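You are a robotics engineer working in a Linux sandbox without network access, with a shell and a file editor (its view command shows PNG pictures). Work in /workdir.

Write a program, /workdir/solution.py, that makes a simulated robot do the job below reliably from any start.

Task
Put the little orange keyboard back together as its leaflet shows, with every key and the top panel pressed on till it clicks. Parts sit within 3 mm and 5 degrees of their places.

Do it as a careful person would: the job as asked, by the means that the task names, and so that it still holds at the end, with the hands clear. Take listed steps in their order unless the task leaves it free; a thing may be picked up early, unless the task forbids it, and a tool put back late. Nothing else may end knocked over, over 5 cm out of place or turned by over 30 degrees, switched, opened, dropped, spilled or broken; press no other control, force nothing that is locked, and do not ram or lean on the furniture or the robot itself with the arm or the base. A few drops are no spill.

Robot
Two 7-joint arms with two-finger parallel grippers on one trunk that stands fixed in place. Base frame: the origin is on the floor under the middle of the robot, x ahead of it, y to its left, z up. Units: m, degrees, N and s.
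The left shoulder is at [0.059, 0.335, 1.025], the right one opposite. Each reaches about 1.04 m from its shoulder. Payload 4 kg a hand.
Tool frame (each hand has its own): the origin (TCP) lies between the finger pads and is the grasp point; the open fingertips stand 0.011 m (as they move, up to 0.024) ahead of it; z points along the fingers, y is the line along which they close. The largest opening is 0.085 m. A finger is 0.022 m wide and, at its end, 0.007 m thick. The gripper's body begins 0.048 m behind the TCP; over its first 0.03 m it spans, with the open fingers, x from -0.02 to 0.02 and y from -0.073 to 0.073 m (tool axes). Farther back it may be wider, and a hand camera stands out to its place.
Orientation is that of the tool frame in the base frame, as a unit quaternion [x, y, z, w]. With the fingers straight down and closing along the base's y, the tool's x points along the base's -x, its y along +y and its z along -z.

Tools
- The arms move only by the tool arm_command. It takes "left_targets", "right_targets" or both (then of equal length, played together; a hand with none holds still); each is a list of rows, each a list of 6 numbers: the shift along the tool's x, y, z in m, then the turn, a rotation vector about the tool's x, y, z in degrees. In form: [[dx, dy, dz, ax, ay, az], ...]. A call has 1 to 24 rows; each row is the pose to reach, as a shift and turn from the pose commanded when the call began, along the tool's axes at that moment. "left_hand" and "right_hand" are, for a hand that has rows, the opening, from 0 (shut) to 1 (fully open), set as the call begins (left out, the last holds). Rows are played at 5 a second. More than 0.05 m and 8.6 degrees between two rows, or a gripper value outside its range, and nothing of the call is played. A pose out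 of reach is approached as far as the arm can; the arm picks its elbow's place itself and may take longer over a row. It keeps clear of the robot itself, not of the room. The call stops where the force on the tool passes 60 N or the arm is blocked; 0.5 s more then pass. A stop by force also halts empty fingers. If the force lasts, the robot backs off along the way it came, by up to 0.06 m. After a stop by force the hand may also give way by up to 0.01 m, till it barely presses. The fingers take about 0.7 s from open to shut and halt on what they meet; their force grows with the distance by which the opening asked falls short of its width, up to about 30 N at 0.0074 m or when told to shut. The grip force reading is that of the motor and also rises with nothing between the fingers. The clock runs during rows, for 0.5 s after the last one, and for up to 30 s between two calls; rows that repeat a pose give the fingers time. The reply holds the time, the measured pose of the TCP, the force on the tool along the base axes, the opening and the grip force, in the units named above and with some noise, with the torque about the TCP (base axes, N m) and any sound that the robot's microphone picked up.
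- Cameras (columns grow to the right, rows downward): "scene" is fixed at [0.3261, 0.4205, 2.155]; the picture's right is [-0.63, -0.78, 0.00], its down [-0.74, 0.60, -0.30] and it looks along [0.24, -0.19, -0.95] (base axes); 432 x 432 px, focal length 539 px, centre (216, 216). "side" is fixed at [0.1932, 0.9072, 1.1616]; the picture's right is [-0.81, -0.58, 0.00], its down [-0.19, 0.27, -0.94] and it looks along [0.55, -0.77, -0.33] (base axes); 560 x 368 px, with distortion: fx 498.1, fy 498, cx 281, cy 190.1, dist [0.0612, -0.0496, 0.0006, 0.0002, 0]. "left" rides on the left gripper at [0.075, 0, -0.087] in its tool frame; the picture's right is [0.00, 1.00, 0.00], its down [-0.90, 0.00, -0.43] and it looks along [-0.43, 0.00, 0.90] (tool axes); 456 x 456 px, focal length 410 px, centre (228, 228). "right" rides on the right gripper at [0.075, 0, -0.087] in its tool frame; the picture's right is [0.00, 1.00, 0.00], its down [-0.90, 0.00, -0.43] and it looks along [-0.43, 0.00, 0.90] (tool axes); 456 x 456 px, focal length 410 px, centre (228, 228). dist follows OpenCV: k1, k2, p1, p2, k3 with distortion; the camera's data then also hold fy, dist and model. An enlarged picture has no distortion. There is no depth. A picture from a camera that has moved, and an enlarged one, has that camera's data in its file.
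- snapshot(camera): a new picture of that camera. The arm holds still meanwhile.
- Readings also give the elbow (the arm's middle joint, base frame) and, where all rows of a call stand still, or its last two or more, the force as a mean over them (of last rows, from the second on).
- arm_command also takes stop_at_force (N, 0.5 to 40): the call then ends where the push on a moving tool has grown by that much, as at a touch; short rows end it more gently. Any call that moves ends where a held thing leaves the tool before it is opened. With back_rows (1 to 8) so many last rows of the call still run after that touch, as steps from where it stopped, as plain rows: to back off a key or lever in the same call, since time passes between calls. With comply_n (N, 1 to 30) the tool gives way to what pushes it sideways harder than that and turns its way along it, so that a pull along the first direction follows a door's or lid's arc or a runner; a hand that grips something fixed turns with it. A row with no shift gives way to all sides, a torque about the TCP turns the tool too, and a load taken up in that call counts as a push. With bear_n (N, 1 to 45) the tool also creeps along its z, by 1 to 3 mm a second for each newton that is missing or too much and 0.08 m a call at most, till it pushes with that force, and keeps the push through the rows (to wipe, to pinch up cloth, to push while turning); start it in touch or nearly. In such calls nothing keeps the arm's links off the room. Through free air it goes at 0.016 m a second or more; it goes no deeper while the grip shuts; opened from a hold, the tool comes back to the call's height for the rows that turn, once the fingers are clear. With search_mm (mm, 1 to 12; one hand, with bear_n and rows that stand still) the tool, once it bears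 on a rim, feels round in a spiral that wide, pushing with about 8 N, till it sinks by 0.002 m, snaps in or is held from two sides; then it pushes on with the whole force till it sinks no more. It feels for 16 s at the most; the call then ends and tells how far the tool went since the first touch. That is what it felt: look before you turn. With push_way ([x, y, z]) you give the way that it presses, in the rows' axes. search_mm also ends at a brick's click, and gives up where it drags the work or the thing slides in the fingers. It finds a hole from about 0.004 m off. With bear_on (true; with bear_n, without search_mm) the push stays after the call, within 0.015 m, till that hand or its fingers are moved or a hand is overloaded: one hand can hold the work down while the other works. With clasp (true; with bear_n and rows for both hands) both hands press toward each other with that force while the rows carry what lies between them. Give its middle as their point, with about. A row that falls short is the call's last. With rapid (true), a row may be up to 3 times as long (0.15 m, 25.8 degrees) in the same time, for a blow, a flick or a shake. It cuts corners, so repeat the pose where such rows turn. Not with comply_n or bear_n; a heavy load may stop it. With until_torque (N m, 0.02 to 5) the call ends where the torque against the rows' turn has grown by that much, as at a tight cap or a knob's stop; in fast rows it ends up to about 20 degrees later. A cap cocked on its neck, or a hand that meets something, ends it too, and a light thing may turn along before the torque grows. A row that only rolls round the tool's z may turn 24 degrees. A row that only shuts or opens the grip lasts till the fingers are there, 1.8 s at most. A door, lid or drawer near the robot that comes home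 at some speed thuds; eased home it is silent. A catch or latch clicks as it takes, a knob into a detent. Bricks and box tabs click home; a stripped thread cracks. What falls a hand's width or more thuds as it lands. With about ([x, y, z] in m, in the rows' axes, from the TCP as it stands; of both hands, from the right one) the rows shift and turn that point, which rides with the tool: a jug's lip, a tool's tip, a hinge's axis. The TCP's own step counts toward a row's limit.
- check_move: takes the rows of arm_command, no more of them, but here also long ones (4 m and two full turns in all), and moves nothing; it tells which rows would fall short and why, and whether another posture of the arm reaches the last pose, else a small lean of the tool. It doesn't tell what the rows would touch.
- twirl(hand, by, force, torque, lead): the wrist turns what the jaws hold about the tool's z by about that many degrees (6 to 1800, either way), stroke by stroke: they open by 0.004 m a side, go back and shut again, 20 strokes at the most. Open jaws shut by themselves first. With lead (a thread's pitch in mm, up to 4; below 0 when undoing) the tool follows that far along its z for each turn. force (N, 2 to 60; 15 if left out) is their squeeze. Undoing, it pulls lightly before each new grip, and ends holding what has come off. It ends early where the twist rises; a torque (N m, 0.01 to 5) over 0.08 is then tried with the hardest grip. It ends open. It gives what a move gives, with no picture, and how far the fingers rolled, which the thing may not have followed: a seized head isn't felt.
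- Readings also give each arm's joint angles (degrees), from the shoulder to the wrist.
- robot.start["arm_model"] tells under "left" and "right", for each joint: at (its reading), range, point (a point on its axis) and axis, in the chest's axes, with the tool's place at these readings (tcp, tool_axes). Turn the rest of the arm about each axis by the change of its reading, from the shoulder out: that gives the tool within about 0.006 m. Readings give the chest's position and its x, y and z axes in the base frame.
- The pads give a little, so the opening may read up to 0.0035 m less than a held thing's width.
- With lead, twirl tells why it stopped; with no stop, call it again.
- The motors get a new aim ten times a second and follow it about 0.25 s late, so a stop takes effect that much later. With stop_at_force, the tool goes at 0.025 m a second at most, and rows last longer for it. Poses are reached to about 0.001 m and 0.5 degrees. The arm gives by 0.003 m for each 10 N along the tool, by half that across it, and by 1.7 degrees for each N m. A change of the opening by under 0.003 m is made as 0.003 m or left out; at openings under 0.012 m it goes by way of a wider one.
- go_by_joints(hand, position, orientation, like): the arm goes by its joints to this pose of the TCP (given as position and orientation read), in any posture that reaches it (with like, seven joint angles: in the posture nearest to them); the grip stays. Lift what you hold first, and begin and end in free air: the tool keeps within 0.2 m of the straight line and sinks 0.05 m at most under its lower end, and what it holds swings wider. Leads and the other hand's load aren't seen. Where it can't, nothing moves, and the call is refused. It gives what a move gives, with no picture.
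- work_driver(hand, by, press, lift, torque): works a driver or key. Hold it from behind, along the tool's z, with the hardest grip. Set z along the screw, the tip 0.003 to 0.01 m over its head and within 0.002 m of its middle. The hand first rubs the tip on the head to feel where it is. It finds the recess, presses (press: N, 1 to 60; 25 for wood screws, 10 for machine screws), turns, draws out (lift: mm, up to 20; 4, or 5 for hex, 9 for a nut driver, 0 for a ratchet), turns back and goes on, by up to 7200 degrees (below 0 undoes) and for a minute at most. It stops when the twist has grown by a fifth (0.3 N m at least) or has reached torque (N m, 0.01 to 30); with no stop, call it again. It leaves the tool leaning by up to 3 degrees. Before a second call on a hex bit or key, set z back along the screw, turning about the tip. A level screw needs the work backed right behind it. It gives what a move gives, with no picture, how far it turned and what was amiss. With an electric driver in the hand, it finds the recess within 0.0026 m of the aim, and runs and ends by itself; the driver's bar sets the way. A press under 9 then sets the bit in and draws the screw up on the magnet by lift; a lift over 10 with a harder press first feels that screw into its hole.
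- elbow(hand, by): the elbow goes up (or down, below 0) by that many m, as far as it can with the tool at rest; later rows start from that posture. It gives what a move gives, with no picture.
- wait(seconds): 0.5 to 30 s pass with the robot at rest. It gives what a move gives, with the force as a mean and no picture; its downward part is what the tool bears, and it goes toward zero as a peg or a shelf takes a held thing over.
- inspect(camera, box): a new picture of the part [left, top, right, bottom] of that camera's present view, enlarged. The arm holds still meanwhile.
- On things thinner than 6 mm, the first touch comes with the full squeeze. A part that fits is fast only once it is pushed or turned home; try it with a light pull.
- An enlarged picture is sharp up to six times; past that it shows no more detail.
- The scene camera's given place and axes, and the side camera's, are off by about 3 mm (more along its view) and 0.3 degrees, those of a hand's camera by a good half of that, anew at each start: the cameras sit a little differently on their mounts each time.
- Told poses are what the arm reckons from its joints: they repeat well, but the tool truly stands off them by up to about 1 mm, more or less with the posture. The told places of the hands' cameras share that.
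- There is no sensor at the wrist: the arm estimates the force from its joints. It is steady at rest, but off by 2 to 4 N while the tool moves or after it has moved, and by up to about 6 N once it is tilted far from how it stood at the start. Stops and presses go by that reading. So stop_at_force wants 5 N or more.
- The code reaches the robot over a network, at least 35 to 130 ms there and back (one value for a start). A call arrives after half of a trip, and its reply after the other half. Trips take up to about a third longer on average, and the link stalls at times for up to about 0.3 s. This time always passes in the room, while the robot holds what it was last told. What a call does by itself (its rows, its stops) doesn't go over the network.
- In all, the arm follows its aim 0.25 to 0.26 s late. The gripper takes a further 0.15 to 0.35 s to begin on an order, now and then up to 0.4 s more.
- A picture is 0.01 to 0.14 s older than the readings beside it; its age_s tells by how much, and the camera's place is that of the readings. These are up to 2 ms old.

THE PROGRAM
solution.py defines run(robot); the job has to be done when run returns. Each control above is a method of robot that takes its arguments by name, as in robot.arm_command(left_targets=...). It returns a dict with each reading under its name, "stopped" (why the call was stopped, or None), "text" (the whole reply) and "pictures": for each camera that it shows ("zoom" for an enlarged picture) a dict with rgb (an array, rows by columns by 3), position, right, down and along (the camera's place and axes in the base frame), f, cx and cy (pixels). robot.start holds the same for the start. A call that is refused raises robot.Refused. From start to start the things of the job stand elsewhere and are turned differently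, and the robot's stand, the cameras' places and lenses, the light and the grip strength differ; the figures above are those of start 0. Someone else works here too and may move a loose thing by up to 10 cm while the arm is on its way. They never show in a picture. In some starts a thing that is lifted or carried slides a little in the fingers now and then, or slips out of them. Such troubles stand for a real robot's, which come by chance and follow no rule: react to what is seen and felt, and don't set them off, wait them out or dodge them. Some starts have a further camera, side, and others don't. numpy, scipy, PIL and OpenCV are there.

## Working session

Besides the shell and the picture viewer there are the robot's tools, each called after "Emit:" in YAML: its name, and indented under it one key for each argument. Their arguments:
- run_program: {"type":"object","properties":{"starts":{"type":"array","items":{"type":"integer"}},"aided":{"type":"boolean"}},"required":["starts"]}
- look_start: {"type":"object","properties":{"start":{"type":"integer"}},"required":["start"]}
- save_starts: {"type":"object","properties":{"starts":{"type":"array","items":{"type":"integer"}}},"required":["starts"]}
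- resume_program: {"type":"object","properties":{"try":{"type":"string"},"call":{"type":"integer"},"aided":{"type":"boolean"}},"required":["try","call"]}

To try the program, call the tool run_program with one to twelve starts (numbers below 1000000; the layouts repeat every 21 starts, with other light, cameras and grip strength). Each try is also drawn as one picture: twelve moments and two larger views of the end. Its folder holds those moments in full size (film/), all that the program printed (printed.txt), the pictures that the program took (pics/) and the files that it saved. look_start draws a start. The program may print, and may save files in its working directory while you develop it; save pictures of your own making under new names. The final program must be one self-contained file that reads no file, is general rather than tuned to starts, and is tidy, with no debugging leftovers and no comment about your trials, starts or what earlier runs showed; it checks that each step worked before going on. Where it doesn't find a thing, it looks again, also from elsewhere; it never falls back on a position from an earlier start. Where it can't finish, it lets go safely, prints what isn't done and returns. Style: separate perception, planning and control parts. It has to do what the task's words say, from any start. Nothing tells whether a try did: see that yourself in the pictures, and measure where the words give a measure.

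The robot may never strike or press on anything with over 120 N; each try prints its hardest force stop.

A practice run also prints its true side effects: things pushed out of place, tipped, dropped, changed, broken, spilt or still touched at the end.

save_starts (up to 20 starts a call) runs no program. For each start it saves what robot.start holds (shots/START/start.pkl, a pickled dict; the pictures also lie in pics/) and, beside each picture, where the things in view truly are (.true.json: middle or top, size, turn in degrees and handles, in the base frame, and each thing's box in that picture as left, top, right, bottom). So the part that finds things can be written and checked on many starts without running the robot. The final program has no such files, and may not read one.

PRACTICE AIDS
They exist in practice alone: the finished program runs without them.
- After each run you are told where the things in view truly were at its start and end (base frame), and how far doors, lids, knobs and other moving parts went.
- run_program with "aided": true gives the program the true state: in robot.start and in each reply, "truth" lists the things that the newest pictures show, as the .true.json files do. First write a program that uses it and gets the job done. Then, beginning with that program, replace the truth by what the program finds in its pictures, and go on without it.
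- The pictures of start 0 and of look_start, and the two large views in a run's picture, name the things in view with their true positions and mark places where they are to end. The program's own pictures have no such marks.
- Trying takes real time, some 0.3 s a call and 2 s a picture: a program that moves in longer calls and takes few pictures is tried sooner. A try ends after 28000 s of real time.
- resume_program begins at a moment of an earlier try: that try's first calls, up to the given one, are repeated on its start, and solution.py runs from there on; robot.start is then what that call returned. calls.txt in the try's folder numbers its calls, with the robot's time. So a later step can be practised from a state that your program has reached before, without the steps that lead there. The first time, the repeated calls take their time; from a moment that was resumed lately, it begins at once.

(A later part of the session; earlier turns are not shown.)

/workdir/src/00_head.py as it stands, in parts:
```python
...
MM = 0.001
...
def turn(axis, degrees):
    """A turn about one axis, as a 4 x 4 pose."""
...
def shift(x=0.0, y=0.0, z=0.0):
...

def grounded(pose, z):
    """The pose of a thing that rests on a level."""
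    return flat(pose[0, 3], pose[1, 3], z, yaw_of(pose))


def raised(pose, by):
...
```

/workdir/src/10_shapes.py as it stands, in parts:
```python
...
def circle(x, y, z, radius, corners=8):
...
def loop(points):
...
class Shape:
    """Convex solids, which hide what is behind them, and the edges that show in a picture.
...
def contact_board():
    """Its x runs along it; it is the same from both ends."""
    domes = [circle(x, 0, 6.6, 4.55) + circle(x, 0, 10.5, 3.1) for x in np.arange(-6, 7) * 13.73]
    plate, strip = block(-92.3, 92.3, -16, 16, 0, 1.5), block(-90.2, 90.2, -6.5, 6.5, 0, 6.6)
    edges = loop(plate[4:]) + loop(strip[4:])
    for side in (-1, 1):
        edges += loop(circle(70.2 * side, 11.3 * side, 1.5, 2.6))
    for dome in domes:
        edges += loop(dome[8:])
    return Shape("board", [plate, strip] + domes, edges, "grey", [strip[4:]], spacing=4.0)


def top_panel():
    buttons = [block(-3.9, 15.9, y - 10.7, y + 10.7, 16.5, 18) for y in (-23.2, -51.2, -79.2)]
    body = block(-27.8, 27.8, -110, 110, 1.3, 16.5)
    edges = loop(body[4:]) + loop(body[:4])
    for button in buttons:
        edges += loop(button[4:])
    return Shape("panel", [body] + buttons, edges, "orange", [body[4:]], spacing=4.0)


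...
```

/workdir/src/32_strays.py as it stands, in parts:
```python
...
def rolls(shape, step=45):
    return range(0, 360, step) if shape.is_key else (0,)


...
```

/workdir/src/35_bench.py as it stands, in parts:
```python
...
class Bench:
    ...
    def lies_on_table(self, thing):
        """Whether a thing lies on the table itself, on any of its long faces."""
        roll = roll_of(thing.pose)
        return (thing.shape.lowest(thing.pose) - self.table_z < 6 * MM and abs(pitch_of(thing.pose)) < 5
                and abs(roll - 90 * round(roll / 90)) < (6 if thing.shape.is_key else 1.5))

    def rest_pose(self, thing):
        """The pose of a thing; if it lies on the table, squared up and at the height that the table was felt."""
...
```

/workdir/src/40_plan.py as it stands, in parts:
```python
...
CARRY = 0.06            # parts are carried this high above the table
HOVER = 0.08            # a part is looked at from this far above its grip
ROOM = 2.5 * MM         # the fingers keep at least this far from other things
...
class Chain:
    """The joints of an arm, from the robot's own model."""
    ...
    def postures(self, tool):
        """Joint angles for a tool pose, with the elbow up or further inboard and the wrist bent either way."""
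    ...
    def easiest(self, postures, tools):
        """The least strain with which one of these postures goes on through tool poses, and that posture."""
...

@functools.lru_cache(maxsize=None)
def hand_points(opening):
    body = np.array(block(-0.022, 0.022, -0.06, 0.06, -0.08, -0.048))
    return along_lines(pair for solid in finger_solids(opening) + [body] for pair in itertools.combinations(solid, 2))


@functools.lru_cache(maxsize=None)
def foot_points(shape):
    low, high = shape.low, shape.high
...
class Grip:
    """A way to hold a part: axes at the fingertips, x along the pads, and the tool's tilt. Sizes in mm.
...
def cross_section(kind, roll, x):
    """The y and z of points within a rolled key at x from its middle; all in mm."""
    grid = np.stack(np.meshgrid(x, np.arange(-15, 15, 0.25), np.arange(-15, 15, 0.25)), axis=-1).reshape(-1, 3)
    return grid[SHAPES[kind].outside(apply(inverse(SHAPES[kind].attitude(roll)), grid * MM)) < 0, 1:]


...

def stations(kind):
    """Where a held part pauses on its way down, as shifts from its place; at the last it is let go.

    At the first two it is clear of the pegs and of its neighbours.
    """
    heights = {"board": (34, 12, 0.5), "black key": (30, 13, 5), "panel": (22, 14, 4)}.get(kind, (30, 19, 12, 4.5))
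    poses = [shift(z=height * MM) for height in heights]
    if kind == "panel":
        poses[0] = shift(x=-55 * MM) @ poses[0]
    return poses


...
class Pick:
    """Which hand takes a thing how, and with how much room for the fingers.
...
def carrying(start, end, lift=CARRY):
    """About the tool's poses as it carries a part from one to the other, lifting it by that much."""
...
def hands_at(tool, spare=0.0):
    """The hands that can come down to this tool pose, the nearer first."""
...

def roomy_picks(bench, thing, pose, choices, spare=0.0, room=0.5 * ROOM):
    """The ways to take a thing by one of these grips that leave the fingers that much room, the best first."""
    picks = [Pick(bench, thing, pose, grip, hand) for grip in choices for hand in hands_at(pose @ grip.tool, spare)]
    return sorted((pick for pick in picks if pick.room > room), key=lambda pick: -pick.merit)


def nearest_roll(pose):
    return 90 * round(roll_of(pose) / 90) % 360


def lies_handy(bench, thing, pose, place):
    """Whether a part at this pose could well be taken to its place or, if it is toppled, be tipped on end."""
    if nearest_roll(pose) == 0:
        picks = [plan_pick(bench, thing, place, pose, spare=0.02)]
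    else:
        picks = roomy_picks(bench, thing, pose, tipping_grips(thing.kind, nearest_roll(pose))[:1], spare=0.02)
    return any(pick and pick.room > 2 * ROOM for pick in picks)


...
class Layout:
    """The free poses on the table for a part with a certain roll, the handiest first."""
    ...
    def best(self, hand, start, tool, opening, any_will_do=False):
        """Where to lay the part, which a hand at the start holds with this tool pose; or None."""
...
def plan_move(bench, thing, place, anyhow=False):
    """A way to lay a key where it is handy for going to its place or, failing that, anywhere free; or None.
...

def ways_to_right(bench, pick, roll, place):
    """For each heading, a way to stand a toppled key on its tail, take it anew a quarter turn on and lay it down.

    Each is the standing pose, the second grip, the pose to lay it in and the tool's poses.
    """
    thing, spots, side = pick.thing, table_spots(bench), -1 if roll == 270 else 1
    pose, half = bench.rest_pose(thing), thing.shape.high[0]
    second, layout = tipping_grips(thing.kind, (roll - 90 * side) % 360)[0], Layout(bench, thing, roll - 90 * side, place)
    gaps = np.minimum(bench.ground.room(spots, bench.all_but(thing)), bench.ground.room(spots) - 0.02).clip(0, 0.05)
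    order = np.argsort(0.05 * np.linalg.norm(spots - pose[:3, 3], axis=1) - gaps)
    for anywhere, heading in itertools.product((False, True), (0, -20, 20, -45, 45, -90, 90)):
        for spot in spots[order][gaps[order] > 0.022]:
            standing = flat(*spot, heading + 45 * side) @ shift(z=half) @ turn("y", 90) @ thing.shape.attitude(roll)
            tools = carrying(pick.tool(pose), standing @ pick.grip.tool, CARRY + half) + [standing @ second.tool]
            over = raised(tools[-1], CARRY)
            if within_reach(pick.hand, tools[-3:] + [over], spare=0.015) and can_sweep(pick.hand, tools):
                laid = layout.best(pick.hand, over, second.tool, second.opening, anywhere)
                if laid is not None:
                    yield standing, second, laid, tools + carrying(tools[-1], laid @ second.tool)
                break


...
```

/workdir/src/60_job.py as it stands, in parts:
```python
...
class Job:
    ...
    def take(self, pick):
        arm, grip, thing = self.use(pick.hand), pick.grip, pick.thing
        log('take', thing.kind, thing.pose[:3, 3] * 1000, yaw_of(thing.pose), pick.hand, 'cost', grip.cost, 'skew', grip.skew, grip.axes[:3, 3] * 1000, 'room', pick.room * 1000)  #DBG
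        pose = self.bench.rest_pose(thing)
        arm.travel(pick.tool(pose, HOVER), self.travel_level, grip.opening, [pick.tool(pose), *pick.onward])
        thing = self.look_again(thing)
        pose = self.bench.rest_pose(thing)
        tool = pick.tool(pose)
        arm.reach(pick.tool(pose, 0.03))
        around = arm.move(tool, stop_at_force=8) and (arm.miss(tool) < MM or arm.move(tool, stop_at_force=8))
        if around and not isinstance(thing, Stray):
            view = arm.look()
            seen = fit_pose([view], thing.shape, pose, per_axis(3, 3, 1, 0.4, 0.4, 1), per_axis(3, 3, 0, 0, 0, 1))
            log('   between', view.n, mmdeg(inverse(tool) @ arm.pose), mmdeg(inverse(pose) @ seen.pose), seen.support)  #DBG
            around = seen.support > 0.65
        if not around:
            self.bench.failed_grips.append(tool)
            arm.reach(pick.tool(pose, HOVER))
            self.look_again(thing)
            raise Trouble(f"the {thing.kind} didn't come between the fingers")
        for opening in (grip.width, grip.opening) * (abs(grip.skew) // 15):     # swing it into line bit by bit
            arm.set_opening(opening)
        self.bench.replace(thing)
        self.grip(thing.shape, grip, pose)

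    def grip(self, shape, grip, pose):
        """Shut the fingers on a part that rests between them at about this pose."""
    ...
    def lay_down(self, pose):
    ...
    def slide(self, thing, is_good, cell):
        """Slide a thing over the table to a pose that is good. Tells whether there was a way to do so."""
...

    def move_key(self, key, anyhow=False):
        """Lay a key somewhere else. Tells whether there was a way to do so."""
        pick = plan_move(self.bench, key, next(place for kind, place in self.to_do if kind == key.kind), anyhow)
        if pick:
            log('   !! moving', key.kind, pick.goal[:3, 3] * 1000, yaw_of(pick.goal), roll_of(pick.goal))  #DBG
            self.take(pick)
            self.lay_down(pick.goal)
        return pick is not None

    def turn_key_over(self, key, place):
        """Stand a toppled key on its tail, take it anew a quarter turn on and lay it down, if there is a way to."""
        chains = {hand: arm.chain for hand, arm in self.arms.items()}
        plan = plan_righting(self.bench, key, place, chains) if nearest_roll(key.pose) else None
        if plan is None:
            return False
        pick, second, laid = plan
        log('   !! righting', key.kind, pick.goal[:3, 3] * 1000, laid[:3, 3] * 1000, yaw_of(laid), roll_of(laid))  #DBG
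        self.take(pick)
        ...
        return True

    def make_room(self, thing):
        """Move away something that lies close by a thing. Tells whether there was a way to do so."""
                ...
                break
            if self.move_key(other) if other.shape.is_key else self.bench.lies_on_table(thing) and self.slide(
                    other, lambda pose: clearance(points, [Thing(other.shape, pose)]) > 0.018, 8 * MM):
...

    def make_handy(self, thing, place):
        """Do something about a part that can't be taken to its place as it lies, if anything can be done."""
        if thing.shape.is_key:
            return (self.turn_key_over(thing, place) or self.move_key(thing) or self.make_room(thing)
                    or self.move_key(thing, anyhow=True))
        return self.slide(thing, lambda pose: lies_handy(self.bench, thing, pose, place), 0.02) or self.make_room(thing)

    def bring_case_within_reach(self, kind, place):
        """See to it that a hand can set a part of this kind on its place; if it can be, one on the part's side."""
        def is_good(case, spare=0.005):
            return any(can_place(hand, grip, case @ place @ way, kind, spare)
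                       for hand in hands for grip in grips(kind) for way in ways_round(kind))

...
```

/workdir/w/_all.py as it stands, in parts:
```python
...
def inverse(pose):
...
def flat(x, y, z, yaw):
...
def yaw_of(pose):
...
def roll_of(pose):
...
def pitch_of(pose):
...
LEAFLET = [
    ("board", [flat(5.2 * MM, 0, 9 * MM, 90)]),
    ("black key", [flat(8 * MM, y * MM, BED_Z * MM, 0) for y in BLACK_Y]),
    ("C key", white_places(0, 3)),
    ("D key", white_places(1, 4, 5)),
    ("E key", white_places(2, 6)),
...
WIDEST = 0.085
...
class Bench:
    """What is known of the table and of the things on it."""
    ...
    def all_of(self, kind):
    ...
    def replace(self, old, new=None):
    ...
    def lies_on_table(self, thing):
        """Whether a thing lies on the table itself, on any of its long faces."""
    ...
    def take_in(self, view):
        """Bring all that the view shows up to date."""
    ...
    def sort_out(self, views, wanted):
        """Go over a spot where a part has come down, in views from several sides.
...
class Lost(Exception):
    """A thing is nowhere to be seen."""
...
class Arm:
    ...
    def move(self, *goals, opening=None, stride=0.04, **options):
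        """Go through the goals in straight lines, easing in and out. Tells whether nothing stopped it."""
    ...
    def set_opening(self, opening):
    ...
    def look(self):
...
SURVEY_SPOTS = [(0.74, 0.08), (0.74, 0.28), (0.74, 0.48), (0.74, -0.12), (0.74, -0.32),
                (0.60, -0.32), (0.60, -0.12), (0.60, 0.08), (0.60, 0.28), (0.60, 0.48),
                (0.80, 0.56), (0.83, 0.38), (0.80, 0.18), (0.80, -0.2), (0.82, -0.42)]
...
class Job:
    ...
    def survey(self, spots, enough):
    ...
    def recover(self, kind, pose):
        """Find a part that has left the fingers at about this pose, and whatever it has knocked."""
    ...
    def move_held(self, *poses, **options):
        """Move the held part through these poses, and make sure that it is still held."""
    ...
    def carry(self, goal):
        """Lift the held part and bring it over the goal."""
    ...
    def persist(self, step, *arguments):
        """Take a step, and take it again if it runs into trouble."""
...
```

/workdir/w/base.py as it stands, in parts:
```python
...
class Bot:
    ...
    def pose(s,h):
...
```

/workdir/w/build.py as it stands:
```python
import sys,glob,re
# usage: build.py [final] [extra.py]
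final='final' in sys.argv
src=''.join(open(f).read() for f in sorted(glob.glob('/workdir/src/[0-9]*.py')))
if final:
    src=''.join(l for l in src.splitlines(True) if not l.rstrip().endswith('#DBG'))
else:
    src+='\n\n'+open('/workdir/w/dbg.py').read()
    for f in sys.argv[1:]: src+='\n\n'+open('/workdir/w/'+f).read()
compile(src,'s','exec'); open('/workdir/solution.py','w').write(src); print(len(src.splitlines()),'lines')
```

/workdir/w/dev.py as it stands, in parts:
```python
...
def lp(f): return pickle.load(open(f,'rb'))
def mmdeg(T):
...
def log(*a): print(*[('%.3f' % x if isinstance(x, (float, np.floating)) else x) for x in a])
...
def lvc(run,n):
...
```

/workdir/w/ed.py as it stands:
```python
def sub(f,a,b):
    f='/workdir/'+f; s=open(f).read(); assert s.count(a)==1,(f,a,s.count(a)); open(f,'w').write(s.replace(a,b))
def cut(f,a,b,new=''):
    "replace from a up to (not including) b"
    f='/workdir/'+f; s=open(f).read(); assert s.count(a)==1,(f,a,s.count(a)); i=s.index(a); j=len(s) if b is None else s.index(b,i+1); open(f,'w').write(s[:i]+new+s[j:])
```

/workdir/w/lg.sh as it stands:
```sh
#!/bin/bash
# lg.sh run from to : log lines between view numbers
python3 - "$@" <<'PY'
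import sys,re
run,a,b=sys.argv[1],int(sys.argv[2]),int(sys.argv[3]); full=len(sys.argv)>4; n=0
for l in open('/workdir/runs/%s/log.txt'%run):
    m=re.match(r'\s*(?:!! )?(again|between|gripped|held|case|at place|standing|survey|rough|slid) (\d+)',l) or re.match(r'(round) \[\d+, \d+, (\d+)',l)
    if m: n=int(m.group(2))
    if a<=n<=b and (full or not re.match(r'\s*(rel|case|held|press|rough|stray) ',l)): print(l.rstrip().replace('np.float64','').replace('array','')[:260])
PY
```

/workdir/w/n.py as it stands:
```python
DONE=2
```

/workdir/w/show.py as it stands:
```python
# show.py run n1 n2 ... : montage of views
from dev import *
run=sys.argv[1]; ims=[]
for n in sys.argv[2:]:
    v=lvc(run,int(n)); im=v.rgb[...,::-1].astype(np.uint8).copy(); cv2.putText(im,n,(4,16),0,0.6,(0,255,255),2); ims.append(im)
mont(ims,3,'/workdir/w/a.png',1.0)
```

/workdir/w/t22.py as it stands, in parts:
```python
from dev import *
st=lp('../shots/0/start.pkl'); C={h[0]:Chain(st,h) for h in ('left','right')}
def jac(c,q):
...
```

```bash
cd /workdir; cp -r src w/bak/src_g; cat > w/x8.py <<'E'
from ed import *
cut('src/10_shapes.py','    edges = loop(plate[4:]) + loop(strip[4:])','def top_panel','''    upper, lower = ([edge for side in (-1, 1) for edge in loop(circle(70.2 * side, 11.3 * side, z, 2.6))] for z in (1.5, 0))
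    edges = loop(plate[4:]) + loop(strip[4:]) + upper + [edge for dome in domes for edge in loop(dome[8:])]
    shape = Shape("board", [plate, strip] + domes, edges, "grey", [strip[4:]], spacing=4.0)
    shape.all_round = Shape("board", [plate, strip] + domes, edges + loop(plate[:4]) + lower, "grey", [strip[4:]], 4.0)
    return shape


''')
sub('src/32_strays.py','return range(0, 360, step) if shape.is_key else (0,)','return (0,) if shape.kind == "panel" else range(0, 360, step)')
E
cd w; python3 x8.py; cat > t31.py <<'E'
from dev import *
for run in ('036_start28','036_start29'):
    b=Bench(); b.table_z=.74
    for n in (1,2,3,14): b.take_in(lvc(run,n))
    for t in b.all_of('board'): b.replace(t)
    vs=[lvc(run,n) for n in (10,11,12)]
    t0=time.time(); b.sort_out(vs,[('board',[])]); print(time.time()-t0)
    for t in b.all_of('board'): print(t.pose[:3,3]*1000,yaw_of(t.pose),pitch_of(t.pose),roll_of(t.pose),t.support,b.lies_on_table(t),type(t))
E
OMP_NUM_THREADS=1 python3 t31.py | cut -c1-200
```

```text
   rough 010 board [(np.float64(0.56), -286), (np.float64(0.57), -28), (np.float64(0.99), 100), (np.float64(0.57), -283), (np.float64(0.66), -484), (np.float64(0.56), -462), (np.float64(0.99), 100)]
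   stray board [802.59 284.88 751.42] ypr [-125.48   -0.1  -177.91] 0.990 103.260
9.357246160507202
[802.59 284.88 751.42] -125.48250921683332 -0.10226470698334254 -177.90898840838486 0.9899502593236807 False <class 'dev.Stray'>
   rough 010 board [(np.float64(0.97), 96), (np.float64(0.7), -11), (np.float64(0.56), -88), (np.float64(1.0), 93), (np.float64(0.3), -620), (np.float64(0.56), -363), (np.float64(0.57), -769)]
   stray board [885.9  344.3  750.56] ypr [127.92   0.08 179.34] 0.979 96.696
9.855833053588867
[885.9  344.3  750.56] 127.9211221993565 0.08380677383944815 179.33893020001747 0.9791529599394166 True <class 'dev.Stray'>
```

```bash
cd /workdir; cat > w/x8.py <<'E'
from ed import *
sub('src/00_head.py','''def grounded(pose, z):''','''def hinge(y, z, degrees):
    """A turn about a line along x."""
    return shift(0, y, z) @ turn("x", degrees) @ shift(0, -y, -z)


def grounded(pose, z):''')
sub('src/35_bench.py','''< (6 if thing.shape.is_key else 1.5))''','''< (6 if thing.shape.is_key or abs(roll) > 90 else 1.5))''')
sub('src/40_plan.py','''def stations(kind):''','''@functools.lru_cache(maxsize=None)
def rim_grips(side):
    """The grips by which the board is pinched by its faces, at one of its long edges."""
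    return [Grip(shift(x * MM, 9 * side * MM, 0.75 * MM) @ turn("x", -90 * side) @ turn("z", heading), tilt, 1.5,
                 abs(x) / 30 + tilt / 20, gap=14.5) for x in (0, -30, 30, -60, 60) for heading in (0, 180) for tilt in (15, 30, 45)]


def stations(kind):''')
sub('src/40_plan.py','''def roomy_picks(bench, thing, pose, choices, spare=0.0, room=0.5 * ROOM):''','''def roomy_picks(bench, thing, pose, choices, spare=0.0, room=0.5 * ROOM, about=np.eye(4)):''')
sub('src/40_plan.py','''    picks = [Pick(bench, thing, pose, grip, hand) for grip in choices for hand in hands_at(pose @ grip.tool, spare)]
''','''    picks = [Pick(bench, thing, pose, grip, hand, about)
             for grip in choices for hand in hands_at(pose @ about @ grip.tool, spare)]
''')
sub('src/40_plan.py','''def nearest_roll(pose):''','''def rim_picks(bench, board, pose, side, spare=0.0):
    """The ways to pinch the rim of a board that isn't upright. One that lies on its domes tips as the fingers shut."""
    roll = side * roll_of(pose) % 360
    tipping = hinge(-3.1 * side * MM, 10.5 * MM, -side * max(roll - 145, 0))
    hanging = hinge(16 * side * MM, 0.75 * MM, -side * np.clip(roll - 120, 0, 25))
    return roomy_picks(bench, board, pose, rim_grips(side), spare, about=tipping @ hanging) if 40 < roll < 190 else []


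def nearest_roll(pose):''')
sub('src/40_plan.py','''    else:
        picks = roomy_picks(bench, thing, pose, tipping_grips''','''    elif thing.kind == "board":
        picks = [pick for side in (-1, 1) for pick in rim_picks(bench, thing, pose, side, spare=0.02)]
    else:
        picks = roomy_picks(bench, thing, pose, tipping_grips''')
sub('src/40_plan.py','''def ways_to_right(''','''def plan_flip(bench, board, place):
    """A way to pinch an overturned board and to stand it on edge so that it comes down upright; or None."""
    pose, layout = bench.rest_pose(board), Layout(bench, board, 0, place)
    picks = [(pick, side) for side in (-1, 1) for pick in rim_picks(bench, board, pose, side)]
    for anywhere, (pick, side) in itertools.product((False, True), sorted(picks, key=lambda entry: -entry[0].merit)):
        tool, on_edge = pick.tool(pose), hinge(-16 * side * MM, 0, 60 * side)
        laid = layout.best(pick.hand, raised(tool, CARRY), on_edge @ pick.grip.tool, pick.grip.opening, anywhere)
        if laid is not None:
            pick.goal = laid @ on_edge
            pick.onward = carrying(tool, pick.goal @ pick.grip.tool)
            return pick
    return None


def ways_to_right(''')
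sub('src/60_job.py','self.grip(thing.shape, grip, pose)\n\n','self.grip(thing.shape, grip, pose @ pick.about)\n\n')
cut('src/60_job.py','    def move_key(self','    def turn_key_over','''    def relay(self, pick):
        """Take a part and lay it down at the pick's goal. Tells whether there was such a pick."""
        if pick:
            log('   !! moving', pick.thing.kind, pick.goal[:3, 3] * 1000, yaw_of(pick.goal), roll_of(pick.goal))  #DBG
            self.take(pick)
            self.lay_down(pick.goal)
        return pick is not None

    def move_part(self, part, anyhow=False):
        """Lay a part somewhere else. Tells whether there was a way to do so."""
        place = next(place for kind, place in self.to_do if kind == part.kind)
        return self.relay(plan_move(self.bench, part, place, anyhow))

''')
sub('src/60_job.py','if self.move_key(other) if','if self.move_part(other) if')
cut('src/60_job.py','        if thing.shape.is_key:\n            return (self.turn_key_over','    def bring_case','''        if thing.shape.is_key:
            moved = self.turn_key_over(thing, place) or self.move_part(thing)
        elif nearest_roll(thing.pose):
            moved = self.relay(plan_flip(self.bench, thing, place)) or self.move_part(thing)
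        else:
            moved = self.slide(thing, lambda pose: lies_handy(self.bench, thing, pose, place), 0.02)
        return moved or self.make_room(thing) or thing.kind != "panel" and self.move_part(thing, anyhow=True)

''')
E
cd w; python3 x8.py; cat > t31.py <<'E'
from dev import *
st=lp('../shots/0/start.pkl'); C={h:Chain(st,h) for h in ('left','right')}
for run in ('036_start28','036_start29'):
    b=Bench(); b.table_z=.74
    for n in (1,2,3,4,5,14): b.take_in(lvc(run,n))
    for t in b.all_of('board'): b.replace(t)
    vs=[lvc(run,n) for n in (10,11,12)]
    t0=time.time(); b.sort_out(vs,[('board',[])]); print(time.time()-t0)
    s=b.all_of('board')[0]; place=LEAFLET[0][1][0]
    for f in (plan_flip,plan_move):
        t0=time.time(); m=f(b,s,place)
        print(f.__name__,m and (m.hand,round(m.room*1000,1),m.grip.cost,m.grip.width,m.grip.opening,m.grip.axes[:3,3]*1000,m.tool(s.pose)[:3,:3].T,m.goal[:3,3],round(yaw_of(m.goal)),round(roll_of(m.goal))),time.time()-t0)
        if m: print(C[m.hand].easiest(C[m.hand].postures(m.tool(s.pose,HOVER)),[m.tool(s.pose),*m.onward]))
E
OMP_NUM_THREADS=1 python3 t31.py | cut -c1-300
```

```text
   rough 010 board [(np.float64(0.56), -286), (np.float64(0.57), -28), (np.float64(0.99), 100), (np.float64(0.57), -283), (np.float64(0.66), -484), (np.float64(0.56), -462), (np.float64(0.99), 100)]
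   stray board [802.59 284.88 751.42] ypr [-125.48   -0.1  -177.91] 0.990 103.260
10.605844736099243
plan_flip ('left', np.float64(6.3), 1.75, 0.0015, np.float64(0.0305), array([-30.  ,   9.  ,   0.75]), array([[ 0.45,  0.87,  0.22],
       [ 0.69, -0.49,  0.53],
       [ 0.57, -0.09, -0.82]]), array([0.85, 0.3 , 0.75]), 60, 60) 0.1769402027130127
(np.float64(1.3662998691726898), array([ 17.05,  52.18,  39.44,  86.53, -79.77,  35.31,   5.4 ]))
plan_move ('left', np.float64(8.2), np.float64(2.405882352941177), np.float64(0.029750000000000002), np.float64(0.04075), array([-36.65,   0.12,   5.5 ]), array([[ 0.39,  0.59,  0.71],
       [ 0.81, -0.58,  0.04],
       [ 0.43,  0.56, -0.71]]), array([0.76, 0.54, 0.75]), -90, 180) 3.0748960971832275
(0.5, array([  17.45,   62.79,    0.85,   55.24,   51.63,   56.3 , -100.48]))
   rough 010 board [(np.float64(0.97), 96), (np.float64(0.7), -11), (np.float64(0.56), -88), (np.float64(1.0), 93), (np.float64(0.3), -620), (np.float64(0.56), -363), (np.float64(0.57), -769)]
   stray board [885.9  344.3  750.56] ypr [127.92   0.08 179.34] 0.979 96.696
10.036147594451904
plan_flip ('left', np.float64(5.3), 0.75, 0.0015, np.float64(0.0305), array([ 0.  , -9.  ,  0.75]), array([[ 0.49, -0.84,  0.22],
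       [-0.68, -0.53, -0.51],
       [ 0.55,  0.1 , -0.83]]), array([0.85, 0.54, 0.75]), -60, -60) 0.11871480941772461
(0.5, array([ 4.89, 55.44, -0.1 , 65.66, 18.59, 27.2 , 37.08]))
plan_move ('left', np.float64(6.8), np.float64(1.2694117647058822), np.float64(0.029750000000000002), np.float64(0.04075), array([5.24, 0.12, 8.5 ]), array([[ 0.43, -0.56,  0.71],
       [-0.79, -0.61, -0.01],
       [ 0.44, -0.55, -0.71]]), array([0.58, 0.22, 0.75]), 60, 180) 0.3847036361694336
(0.5, array([ -7.02,  75.56,  40.89,  32.26,  93.83, -75.09, -89.2 ]))
```

```bash
cd /workdir; sed -i 's/np.arange(-15, 15, 0.25), np.arange(-15, 15, 0.25))/*[np.arange(-17, 17, 0.25)] * 2)/' src/40_plan.py; grep -n "np.arange(-17" src/40_plan.py; echo "DONE=0" > w/n.py; cat > w/e10.py <<'E'
# practice: stop once the board is in
_fit = Job.fit_part
def _fit1(self, kind, place):
    if kind != 'board': raise Lost('enough')
    return _fit(self, kind, place)
Job.fit_part = _fit1
_assemble = Job.assemble
def _asm(self):
    self.bench.table_z = 0.74
    for arm in self.arms.values(): arm.set_opening(WIDEST); self.persist(arm.park, self.travel_level)
    self.survey(SURVEY_SPOTS[:5], lambda: False)
    self.recover('board', flat(*SPOT, .78, 0))
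    while self.to_do:
        self.persist(self.fit_part, *self.to_do[0]); self.to_do.pop(0)
Job.assemble = _asm
SPOT=(.84,.31)
E
python3 w/build.py e10.py; sed -n 40,50p runs/036_start29/calls.txt; grep -n " 108.8 s" runs/036_start29/calls.txt
```

```text
163:    grid = np.stack(np.meshgrid(x, *[np.arange(-17, 17, 0.25)] * 2), axis=-1).reshape(-1, 3)
2280 lines
40 101.5 s arm_command
41 102.7 s arm_command
42 103.9 s arm_command
43 105.3 s arm_command
44 105.4 s snapshot
45 107.1 s arm_command
46 108.8 s arm_command
47 110.4 s arm_command
48 119.0 s go_by_joints
49 120.3 s arm_command
50 120.4 s snapshot
46:46 108.8 s arm_command
```

Emit:
resume_program:
  try: "036_start28"
  call: 44

```text
start 28: the program ran to its end; ended at 524 s after 182 calls; force stops 0; side effects: none; picture: runs/037_start28/film.png
truly, at the start (base frame, m): keyboard case middle [0.689, 0.081, 0.764], turned -92.0 degrees; contact board middle [0.83, 0.316, 0.745], turned -85.0 degrees; black key middle [0.661, 0.462, 0.753], turned -72.0 degrees; black key middle [0.635, 0.525, 0.753], turned -95.0 degrees; black key middle [0.7, -0.277, 0.753], turned -93.0 degrees; black key middle [0.71, -0.324, 0.753], turned -75.0 degrees; black key middle [0.593, -0.365, 0.753], turned -95.0 degrees; white key middle [0.647, -0.124, 0.748], turned -94.0 degrees; white key middle [0.662, 0.247, 0.748], turned -101.0 degrees; white key middle [0.676, 0.36, 0.748], turned -86.0 degrees; white key middle [0.718, 0.409, 0.748], turned -96.0 degrees; white key middle [0.764, -0.073, 0.748], turned -92.0 degrees; white key middle [0.679, -0.235, 0.748], turned -85.0 degrees; white key middle [0.638, -0.17, 0.748], turned -92.0 degrees; white key middle [0.712, 0.309, 0.748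], turned -96.0 degrees; top panel middle [0.849, -0.224, 0.749], turned -91.0 degrees
truly, at the end (base frame, m): keyboard case middle [0.689, 0.081, 0.764], turned -92.0 degrees; contact board middle [0.694, 0.081, 0.753], turned -92.0 degrees; black key middle [0.661, 0.462, 0.753], turned -72.0 degrees; black key middle [0.635, 0.525, 0.753], turned -95.0 degrees; black key middle [0.7, -0.277, 0.753], turned -93.0 degrees; black key middle [0.71, -0.324, 0.753], turned -75.0 degrees; black key middle [0.593, -0.365, 0.753], turned -95.0 degrees; white key middle [0.647, -0.124, 0.748], turned -94.0 degrees; white key middle [0.662, 0.247, 0.748], turned -101.0 degrees; white key middle [0.676, 0.36, 0.748], turned -86.0 degrees; white key middle [0.718, 0.409, 0.748], turned -96.0 degrees; white key middle [0.764, -0.073, 0.748], turned -92.0 degrees; white key middle [0.679, -0.235, 0.748], turned -85.0 degrees; white key middle [0.638, -0.17, 0.748], turned -92.0 degrees; white key middle [0.712, 0.309, 0.748], turned -96.0 degrees; top panel middle [0.849, -0.224, 0.749], turned -91.0 degrees
8    !! moving board [848.   500.   753.86] 90.000 60.000
13    !! moving board [846.93 484.   753.86] 120.000 60.000
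18    !! moving board [840.   648.   753.86] 0.000 -60.000
23    !! moving board [840.   508.   753.86] 0.000 -60.000
28    !! moving board [840.   508.   753.86] 0.000 -60.000
30       !! 443.300 stopped in row 1 (left hand): the held thing left the tool; the commanded pose is now the measured one
36 TROUBLE no board can be taken
Not finished: enough. Still to be put on: black key, black key, black key, black key, black key, C key, C key, D key, D key, D key, E key, E key, end key, panel.
```

```bash
cd /workdir; bash w/lg.sh 037_start28 5 60 | cut -c1-200 | grep -v posture | head -70; grep -n "grip \|let_go\|set_down" runs/037_start28/trace.txt | cut -c1-170 | head -40; cd w; rm -f a.png; python3 show.py 037_start28 9 10 11 14 15 16 19 20 21
```

```text
survey 5 0.740 -0.320 ['board']
round [6, 7, 8] board [840. 310. 780.] [] [('board', ([802.1 , 284.43, 752.46]), ([-125.58,    0.15, -174.5 ]))]
   !! moving board [848.   500.   753.86] 90.000 60.000
take board [802.1  284.43 752.46] -125.576 left cost 1.750 skew 0 [-30.     9.     0.75] room 6.292
   again 9 board ('board', ([-0.03, -0.69,  2.12, -5.53,  0.21, -0.09]), (0.98))
   gripped 10 [-0.81 -1.47 -1.68  0.01 -0.54 -0.  ] 0.604
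      ! 193.300 None stopped in row 1 (left hand): the force on the tool changed by as much []
round [11, 12, 13] board [848.   500.   753.86] [] [('board', ([873.82, 678.81, 755.99]), ([179.37,   1.55,  68.49]))]
   !! moving board [846.93 484.   753.86] 120.000 60.000
take board [873.82 678.81 755.99] 179.367 left cost 1.500 skew 0 [0.   9.   0.75] room 20.000
   again 14 board ('board', ([ 0.69, -0.08, -0.4 ,  0.87, -0.02, -0.  ]), (0.74))
   gripped 15 [ 0.69  0.04  0.07  0.06 -0.01  0.01] 0.772
round [16, 17, 18] board [846.93 484.   753.86] [] [('board', ([853.93, 678.09, 755.31]), ([  0.58,   0.85, -65.73]))]
   !! moving board [840.   648.   753.86] 0.000 -60.000
take board [853.93 678.09 755.31] 0.581 left cost 1.500 skew 0 [ 0.   -9.    0.75] room 19.187
   again 19 board ('board', ([ 1.69,  0.05, -0.76, -1.05,  0.17, -0.1 ]), (0.77))
   gripped 20 [-0.63  0.04  0.16 -0.09 -0.3   0.  ] 0.775
round [21, 22, 23] board [840.   648.   753.86] [] [('board', ([877.74, 501.09, 749.95]), ([  89.36,   -0.35, -179.21]))]
   !! moving board [840.   508.   753.86] 0.000 -60.000
take board [877.74 501.09 749.95] 89.364 left cost 0.750 skew 0 [ 0.   -9.    0.75] room 6.292
   again 24 board ('board', ([-0.42,  0.3 , -0.37, -0.75, -0.43,  0.04]), (0.97))
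   gripped 25 [-0.   -0.29 -0.16  0.   -0.   -0.  ] 0.118
round [26, 27, 28] board [840.   508.   753.86] [] [('board', ([898.72, 501.4 , 750.46]), ([  92.17,   -0.31, -179.45]))]
   !! moving board [840.   508.   753.86] 0.000 -60.000
take board [898.72 501.4  750.46] 92.167 left cost 0.750 skew 0 [ 0.   -9.    0.75] room 6.292
   again 29 board ('board', ([-0.93,  0.57,  0.05, -0.48, -0.37,  0.12]), (0.98))
   gripped 30 [ 0.    1.4   0.81 -0.    0.    0.  ] 0.390
      !! 443.300 stopped in row 1 (left hand): the held thing left the tool; the commanded pose is now the measured one
      ! 443.300 None stopped in row 1 (left hand): the held thing left the tool; the comman []
round [31, 32, 33] board [840.   508.   753.86] [] []
round [34, 35, 36] board [898.72 501.4  750.46] [] []
TROUBLE no board can be taken
take board [836.48 535.75 740.24] 2.432 left cost 0.000 skew 0 [-20.    0.    3.2] room 7.457
   again 37 board ('board', ([ 0.21, -0.2 , -0.6 ,  0.  ,  0.36, -0.03]), (1.0))
   between 38 [ 0.49  0.43 -0.53 -0.04 -0.08 -0.21] [ 0.39 -0.05 -0.08 -0.08  0.06 -0.06] 0.971
   gripped 39 [ 0.5   0.2  -0.68 -0.02  0.03  0.41] 0.961
   at place 43 [ 0.35 -0.04 -0.28 -0.19  0.03 -0.32] 0.998
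28: 179.4 l [809 322 777] yaw 61 w 2.9 J [ 15  60  32  78 -74  29  -2] E [ 42  24 123] F [-1  0  2] set_opening grip take
29: 181.4 l [809 322 844] yaw 62 w 2.1 J [ 17  55  37  76 -66  36 -11] E [ 39  23 126] F [-2  0 -4] move_held carry set_down
30: 186.8 l [831 458 847] yaw -67 w 2.1 J [-12  59  16  59 -54  46 112] E [ 41  41 124] F [-1  1 -1] move_held carry set_down
31: 188.7 l [832 466 849] yaw -96 w 2.1 J [-15  61  12  52 -45  51 136] E [ 42  43 123] F [-1 -2 -1] move_held carry set_down
32: 190.1 l [833 466 802] yaw -97 w 2.1 J [-16  64   9  53 -46  47 140] E [ 42  44 120] F [-3  1 -1] move_held set_down lay_down
33: 191.1 l [831 466 792] yaw -97 w 2.1 J [-16  65   9  54 -46  46 140] E [ 43  44 120] F [0 2 1] move_held set_down lay_down
34: 191.9 l [834 466 792] yaw -97 w 2.1 J [-15  65  10  53 -48  46 141] E [ 43  44 120] F [-3  0  2] move_held set_down lay_down
35: 193.3 l [833 466 791] yaw -97 w 2.1 J [-15  65  10  54 -48  46 141] E [ 43  44 120] F [ 0  0 -2] move_held set_down lay_down
36: 194.5 l [834 467 791] yaw -97 w 30.7 J [-15  66  10  53 -47  47 140] E [ 43  44 120] F [-2  0 -1] set_opening let_go lay_down
37: 195.3 l [833 466 819] yaw -97 w 30.7 J [-15  64  11  52 -46  49 138] E [ 42  43 121] F [-2  1 -2] let_go lay_down relay
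47: 247.7 l [870 667 789] yaw -12 w 0.0 J [-11  74  36  41 -41  35  43] E [ 46  41 114] F [-1  0 -1] set_opening grip take
48: 249.7 l [870 666 852] yaw -12 w 0.0 J [-10  70  39  40 -41  41  42] E [ 45  41 116] F [-1 -1 -1] move_held carry set_down
49: 253.8 l [832 477 848] yaw -75 w 0.0 J [-26  58 -11  66 -36  29 118] E [ 38  49 125] F [-1 -1 -2] move_held carry set_down
50: 255.2 l [831 477 799] yaw -76 w 0.0 J [-28  63 -15  66 -36  24 122] E [ 39  51 122] F [ 1 -1 -3] move_held set_down lay_down
51: 256.1 l [831 477 791] yaw -75 w 0.0 J [-28  64 -16  67 -36  23 122] E [ 39  51 121] F [-2  0  1] move_held set_down lay_down
52: 257.0 l [831 477 785] yaw -76 w 0.0 J [-28  64 -16  67 -36  23 123] E [ 39  51 121] F [-2  1 -1] move_held set_down lay_down
53: 257.8 l [831 477 784] yaw -75 w 0.0 J [-28  64 -16  66 -36  23 122] E [ 39  51 121] F [-1  0  1] move_held set_down lay_down
54: 259.2 l [832 478 784] yaw -76 w 30.7 J [-28  64 -16  66 -36  24 122] E [ 39  51 121] F [-2 -1 -1] set_opening let_go lay_down
55: 260.2 l [832 477 814] yaw -76 w 30.7 J [-26  61 -12  66 -38  27 122] E [ 39  50 123] F [-1  0 -1] let_go lay_down relay
67: 314.1 l [854 664 788] yaw -12 w 0.0 J [-10  72  32  45 -30  33  38] E [ 45  40 115] F [-2  0  1] set_opening grip take
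68: 316.1 l [854 664 849] yaw -12 w 0.0 J [-10  68  33  44 -29  38  37] E [ 44  40 118] F [-1 -1 -4] move_held carry set_down
69: 317.7 l [839 631 846] yaw -16 w 0.0 J [  0  65  38  58 -28  27  37] E [ 44  34 120] F [1 2 0] move_held carry set_down
70: 319.1 l [838 631 800] yaw -16 w 0.0 J [  0  69  37  58 -28  23  35] E [ 45  34 117] F [ 0 -1  1] move_held set_down lay_down
71: 320.1 l [838 630 790] yaw -16 w 0.0 J [ -1  69  36  59 -29  21  37] E [ 45  34 117] F [0 1 1] move_held set_down lay_down
72: 321.0 l [838 631 785] yaw -16 w 0.0 J [ -1  69  36  59 -29  20  36] E [ 45  34 117] F [0 1 2] move_held set_down lay_down
73: 321.8 l [838 631 784] yaw -15 w 0.0 J [ -1  70  36  58 -29  22  36] E [ 46  34 117] F [0 1 1] move_held set_down lay_down
74: 323.2 l [838 631 784] yaw -15 w 30.7 J [ -1  70  36  58 -29  22  36] E [ 46  34 117] F [0 1 1] set_opening let_go lay_down
75: 324.2 l [839 631 814] yaw -16 w 30.7 J [  0  67  37  58 -28  24  35] E [ 45  34 118] F [ 0  0 -1] let_go lay_down relay
88: 382.0 l [861 505 775] yaw 96 w 0.0 J [ -7  66   4  54  13  29 -96] E [ 44  38 119] F [ 0  1 -2] set_opening grip take
89: 384.0 l [861 504 846] yaw 96 w 0.0 J [ -7  61   3  52  12  36 -93] E [ 42  38 123] F [-1  0 -3] move_held carry set_down
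90: 388.2 l [845 492 845] yaw -7 w 0.0 J [-2 71 -5 30 37 66 -6] E [ 46  35 116] F [1 0 0] move_held carry set_down
91: 389.6 l [844 491 799] yaw -7 w 0.0 J [ -2  73  -3  34  37  61 -10] E [ 46  35 115] F [ 1 -1  0] move_held set_down lay_down
92: 391.3 l [844 492 792] yaw -7 w 0.0 J [ -2  74  -3  34  37  60 -10] E [ 46  35 115] F [-1 -2 -1] move_held set_down lay_down
93: 392.3 l [845 491 784] yaw -7 w 0.0 J [-2 75 -3 33 37 60 -9] E [ 46  35 114] F [ 1 -2  1] move_held set_down lay_down
94: 393.1 l [845 491 784] yaw -7 w 0.0 J [ -2  74  -3  33  37  60 -11] E [ 47  35 114] F [-1  1  0] move_held set_down lay_down
95: 394.5 l [844 491 784] yaw -7 w 30.7 J [ -2  74  -3  33  37  60 -11] E [ 47  35 114] F [-1  1  0] set_opening let_go lay_down
96: 395.3 l [844 491 813] yaw -7 w 30.7 J [-2 72 -3 33 37 62 -9] E [ 46  35 115] F [1 0 0] let_go lay_down relay
106: 430.2 l [883 505 777] yaw 99 w 2.9 J [  -7   70    2   44   17   36 -100] E [ 45  38 117] F [ 1 -1  2] set_opening grip take
107: 432.9 l [882 504 844] yaw 99 w 2.1 J [ -8  66   0  42  18  43 -98] E [ 44  39 120] F [ 0  1 -3] move_held carry set_down
108: 437.9 l [845 490 846] yaw -7 w 2.1 J [-2 71 -6 31 39 66 -8] E [ 46  35 117] F [0 2 0] move_held carry set_down
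```

View /workdir/w/a.png

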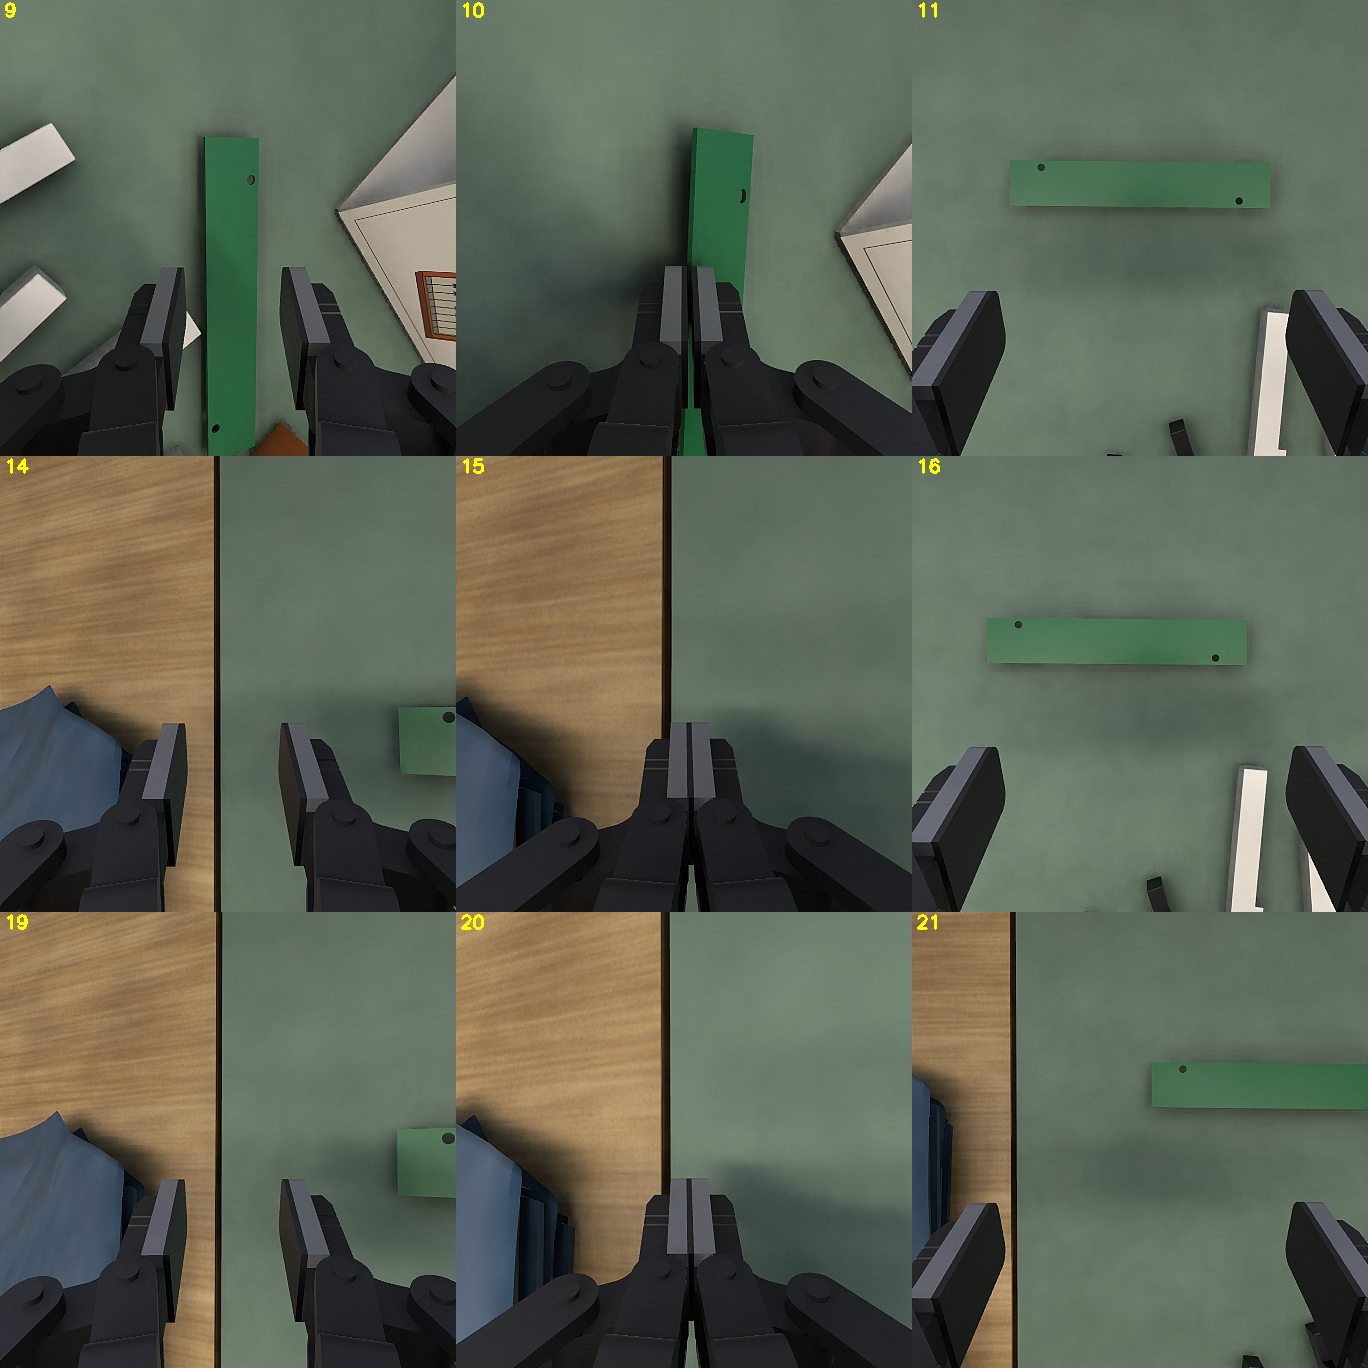

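```bash
cd /workdir; bash w/lg.sh 037_start28 10 18 full | cut -c1-200 | grep -v posture | head -40;  cat > w/e11.py <<'E'
_sd = Job.set_down
def _sd2(self, pose):
    self.carry(pose); v = self.arm.look(); log('   hanging', v.n, self.arm.opening * 1000)
    self.move_held(raised(pose, 0.015))
    for height in (0.006, 0, -0.5 * MM):
        self.move_held(raised(pose, height), stop_at_force=6)
    v = self.arm.look(); log('   down', v.n, self.arm.opening * 1000, mmdeg(inverse(pose) @ self.arm.pose @ self.held.in_hand))
    self.arm.set_opening(self.held.grip.opening); self.arm.look()
    self.arm.move(raised(self.arm.pose, 0.03)); self.arm.look()
    self.held = None
    raise Lost('enough')
Job.set_down = _sd2
E
python3 w/build.py e10.py e11.py
```

```text
   gripped 10 [-0.81 -1.47 -1.68  0.01 -0.54 -0.  ] 0.604
      ! 193.300 None stopped in row 1 (left hand): the force on the tool changed by as much []
   rough 11 board [((0.46), -518), ((0.99), 99), ((0.99), 99), ((0.57), -123), ((0.98), 99), ((0.92), 81), ((0.57), -92), ((1.0), 96)]
   stray board [871.95 497.52 752.76] ypr [-90.59   0.13  96.97] 0.755 184.434
   stray board [871.95 497.52 752.76] ypr [-90.59   0.13  96.97] 0.755 184.434
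   stray board [871.95 497.52 752.76] ypr [-90.59   0.13  96.97] 0.755 184.434
   rough 12 board [((0.46), -518), ((0.57), -3), ((0.46), -329), ((0.44), -22), ((0.48), -354), ((0.46), -444), ((0.38), -45), ((0.39), -343)]
   stray board [873.82 678.81 755.99] ypr [179.37   1.55  68.49] 0.846 93.684
   stray board [873.82 678.81 755.99] ypr [179.37   1.55  68.49] 0.846 93.684
   stray board [873.82 678.81 755.99] ypr [179.37   1.55  68.49] 0.846 93.684
round [11, 12, 13] board [848.   500.   753.86] [] [('board', ([873.82, 678.81, 755.99]), ([179.37,   1.55,  68.49]))]
   !! moving board [846.93 484.   753.86] 120.000 60.000
take board [873.82 678.81 755.99] 179.367 left cost 1.500 skew 0 [0.   9.   0.75] room 20.000
   again 14 board ('board', ([ 0.69, -0.08, -0.4 ,  0.87, -0.02, -0.  ]), (0.74))
   gripped 15 [ 0.69  0.04  0.07  0.06 -0.01  0.01] 0.772
   rough 16 board [((0.07), -343), ((0.99), 101), ((0.99), 90), ((0.57), -271), ((0.99), 93), ((0.58), -15), ((0.76), 171), ((0.6), -34)]
   stray board [871.91 501.85 752.65] ypr [-90.68   0.05  96.41] 0.758 181.688
   stray board [871.91 501.85 752.65] ypr [-90.68   0.05  96.41] 0.758 181.688
   stray board [871.91 501.85 752.65] ypr [-90.68   0.05  96.41] 0.758 181.688
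   rough 17 board [((0.07), -343), ((0.58), -1), ((0.59), -123), ((0.51), -176), ((0.48), -20), ((0.53), -78), ((0.44), -210), ((0.66), -8)]
   stray board [871.73 676.47 758.89] ypr [179.38   1.7   65.93] 0.850 94.934
   stray board [871.73 676.47 758.89] ypr [179.38   1.7   65.93] 0.850 94.934
   stray board [853.93 678.09 755.31] ypr [  0.58   0.85 -65.73] 0.905 97.073
round [16, 17, 18] board [846.93 484.   753.86] [] [('board', ([853.93, 678.09, 755.31]), ([  0.58,   0.85, -65.73]))]
   !! moving board [840.   648.   753.86] 0.000 -60.000
take board [853.93 678.09 755.31] 0.581 left cost 1.500 skew 0 [ 0.   -9.    0.75] room 19.187
2294 lines
```

Emit:
resume_program:
  try: "036_start28"
  call: 44

```text
start 28: the program ran to its end; ended at 207 s after 52 calls; force stops 0; side effects: none; picture: runs/038_start28/film.png
truly, at the start (base frame, m): keyboard case middle [0.689, 0.081, 0.764], turned -92.0 degrees; contact board middle [0.83, 0.316, 0.745], turned -85.0 degrees; black key middle [0.661, 0.462, 0.753], turned -72.0 degrees; black key middle [0.635, 0.525, 0.753], turned -95.0 degrees; black key middle [0.7, -0.277, 0.753], turned -93.0 degrees; black key middle [0.71, -0.324, 0.753], turned -75.0 degrees; black key middle [0.593, -0.365, 0.753], turned -95.0 degrees; white key middle [0.647, -0.124, 0.748], turned -94.0 degrees; white key middle [0.662, 0.247, 0.748], turned -101.0 degrees; white key middle [0.676, 0.36, 0.748], turned -86.0 degrees; white key middle [0.718, 0.409, 0.748], turned -96.0 degrees; white key middle [0.764, -0.073, 0.748], turned -92.0 degrees; white key middle [0.679, -0.235, 0.748], turned -85.0 degrees; white key middle [0.638, -0.17, 0.748], turned -92.0 degrees; white key middle [0.712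, 0.309, 0.748], turned -96.0 degrees; top panel middle [0.849, -0.224, 0.749], turned -91.0 degrees
truly, at the end (base frame, m): keyboard case middle [0.689, 0.081, 0.764], turned -92.0 degrees; contact board middle [0.807, 0.282, 0.745], turned -128.0 degrees; black key middle [0.661, 0.462, 0.753], turned -72.0 degrees; black key middle [0.635, 0.525, 0.753], turned -95.0 degrees; black key middle [0.7, -0.277, 0.753], turned -93.0 degrees; black key middle [0.71, -0.324, 0.753], turned -75.0 degrees; black key middle [0.593, -0.365, 0.753], turned -95.0 degrees; white key middle [0.647, -0.124, 0.748], turned -94.0 degrees; white key middle [0.662, 0.247, 0.748], turned -101.0 degrees; white key middle [0.676, 0.36, 0.748], turned -86.0 degrees; white key middle [0.718, 0.409, 0.748], turned -96.0 degrees; white key middle [0.764, -0.073, 0.748], turned -92.0 degrees; white key middle [0.679, -0.235, 0.748], turned -85.0 degrees; white key middle [0.638, -0.17, 0.748], turned -92.0 degrees; white key middle [0.712, 0.309, 0.748], turned -96.0 degrees; top panel middle [0.849, -0.224, 0.749], turned -91.0 degrees
8    !! moving board [848.   500.   753.86] 90.000 60.000
Not finished: enough. Still to be put on: board, black key, black key, black key, black key, black key, C key, C key, D key, D key, D key, E key, E key, end key, panel.
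```

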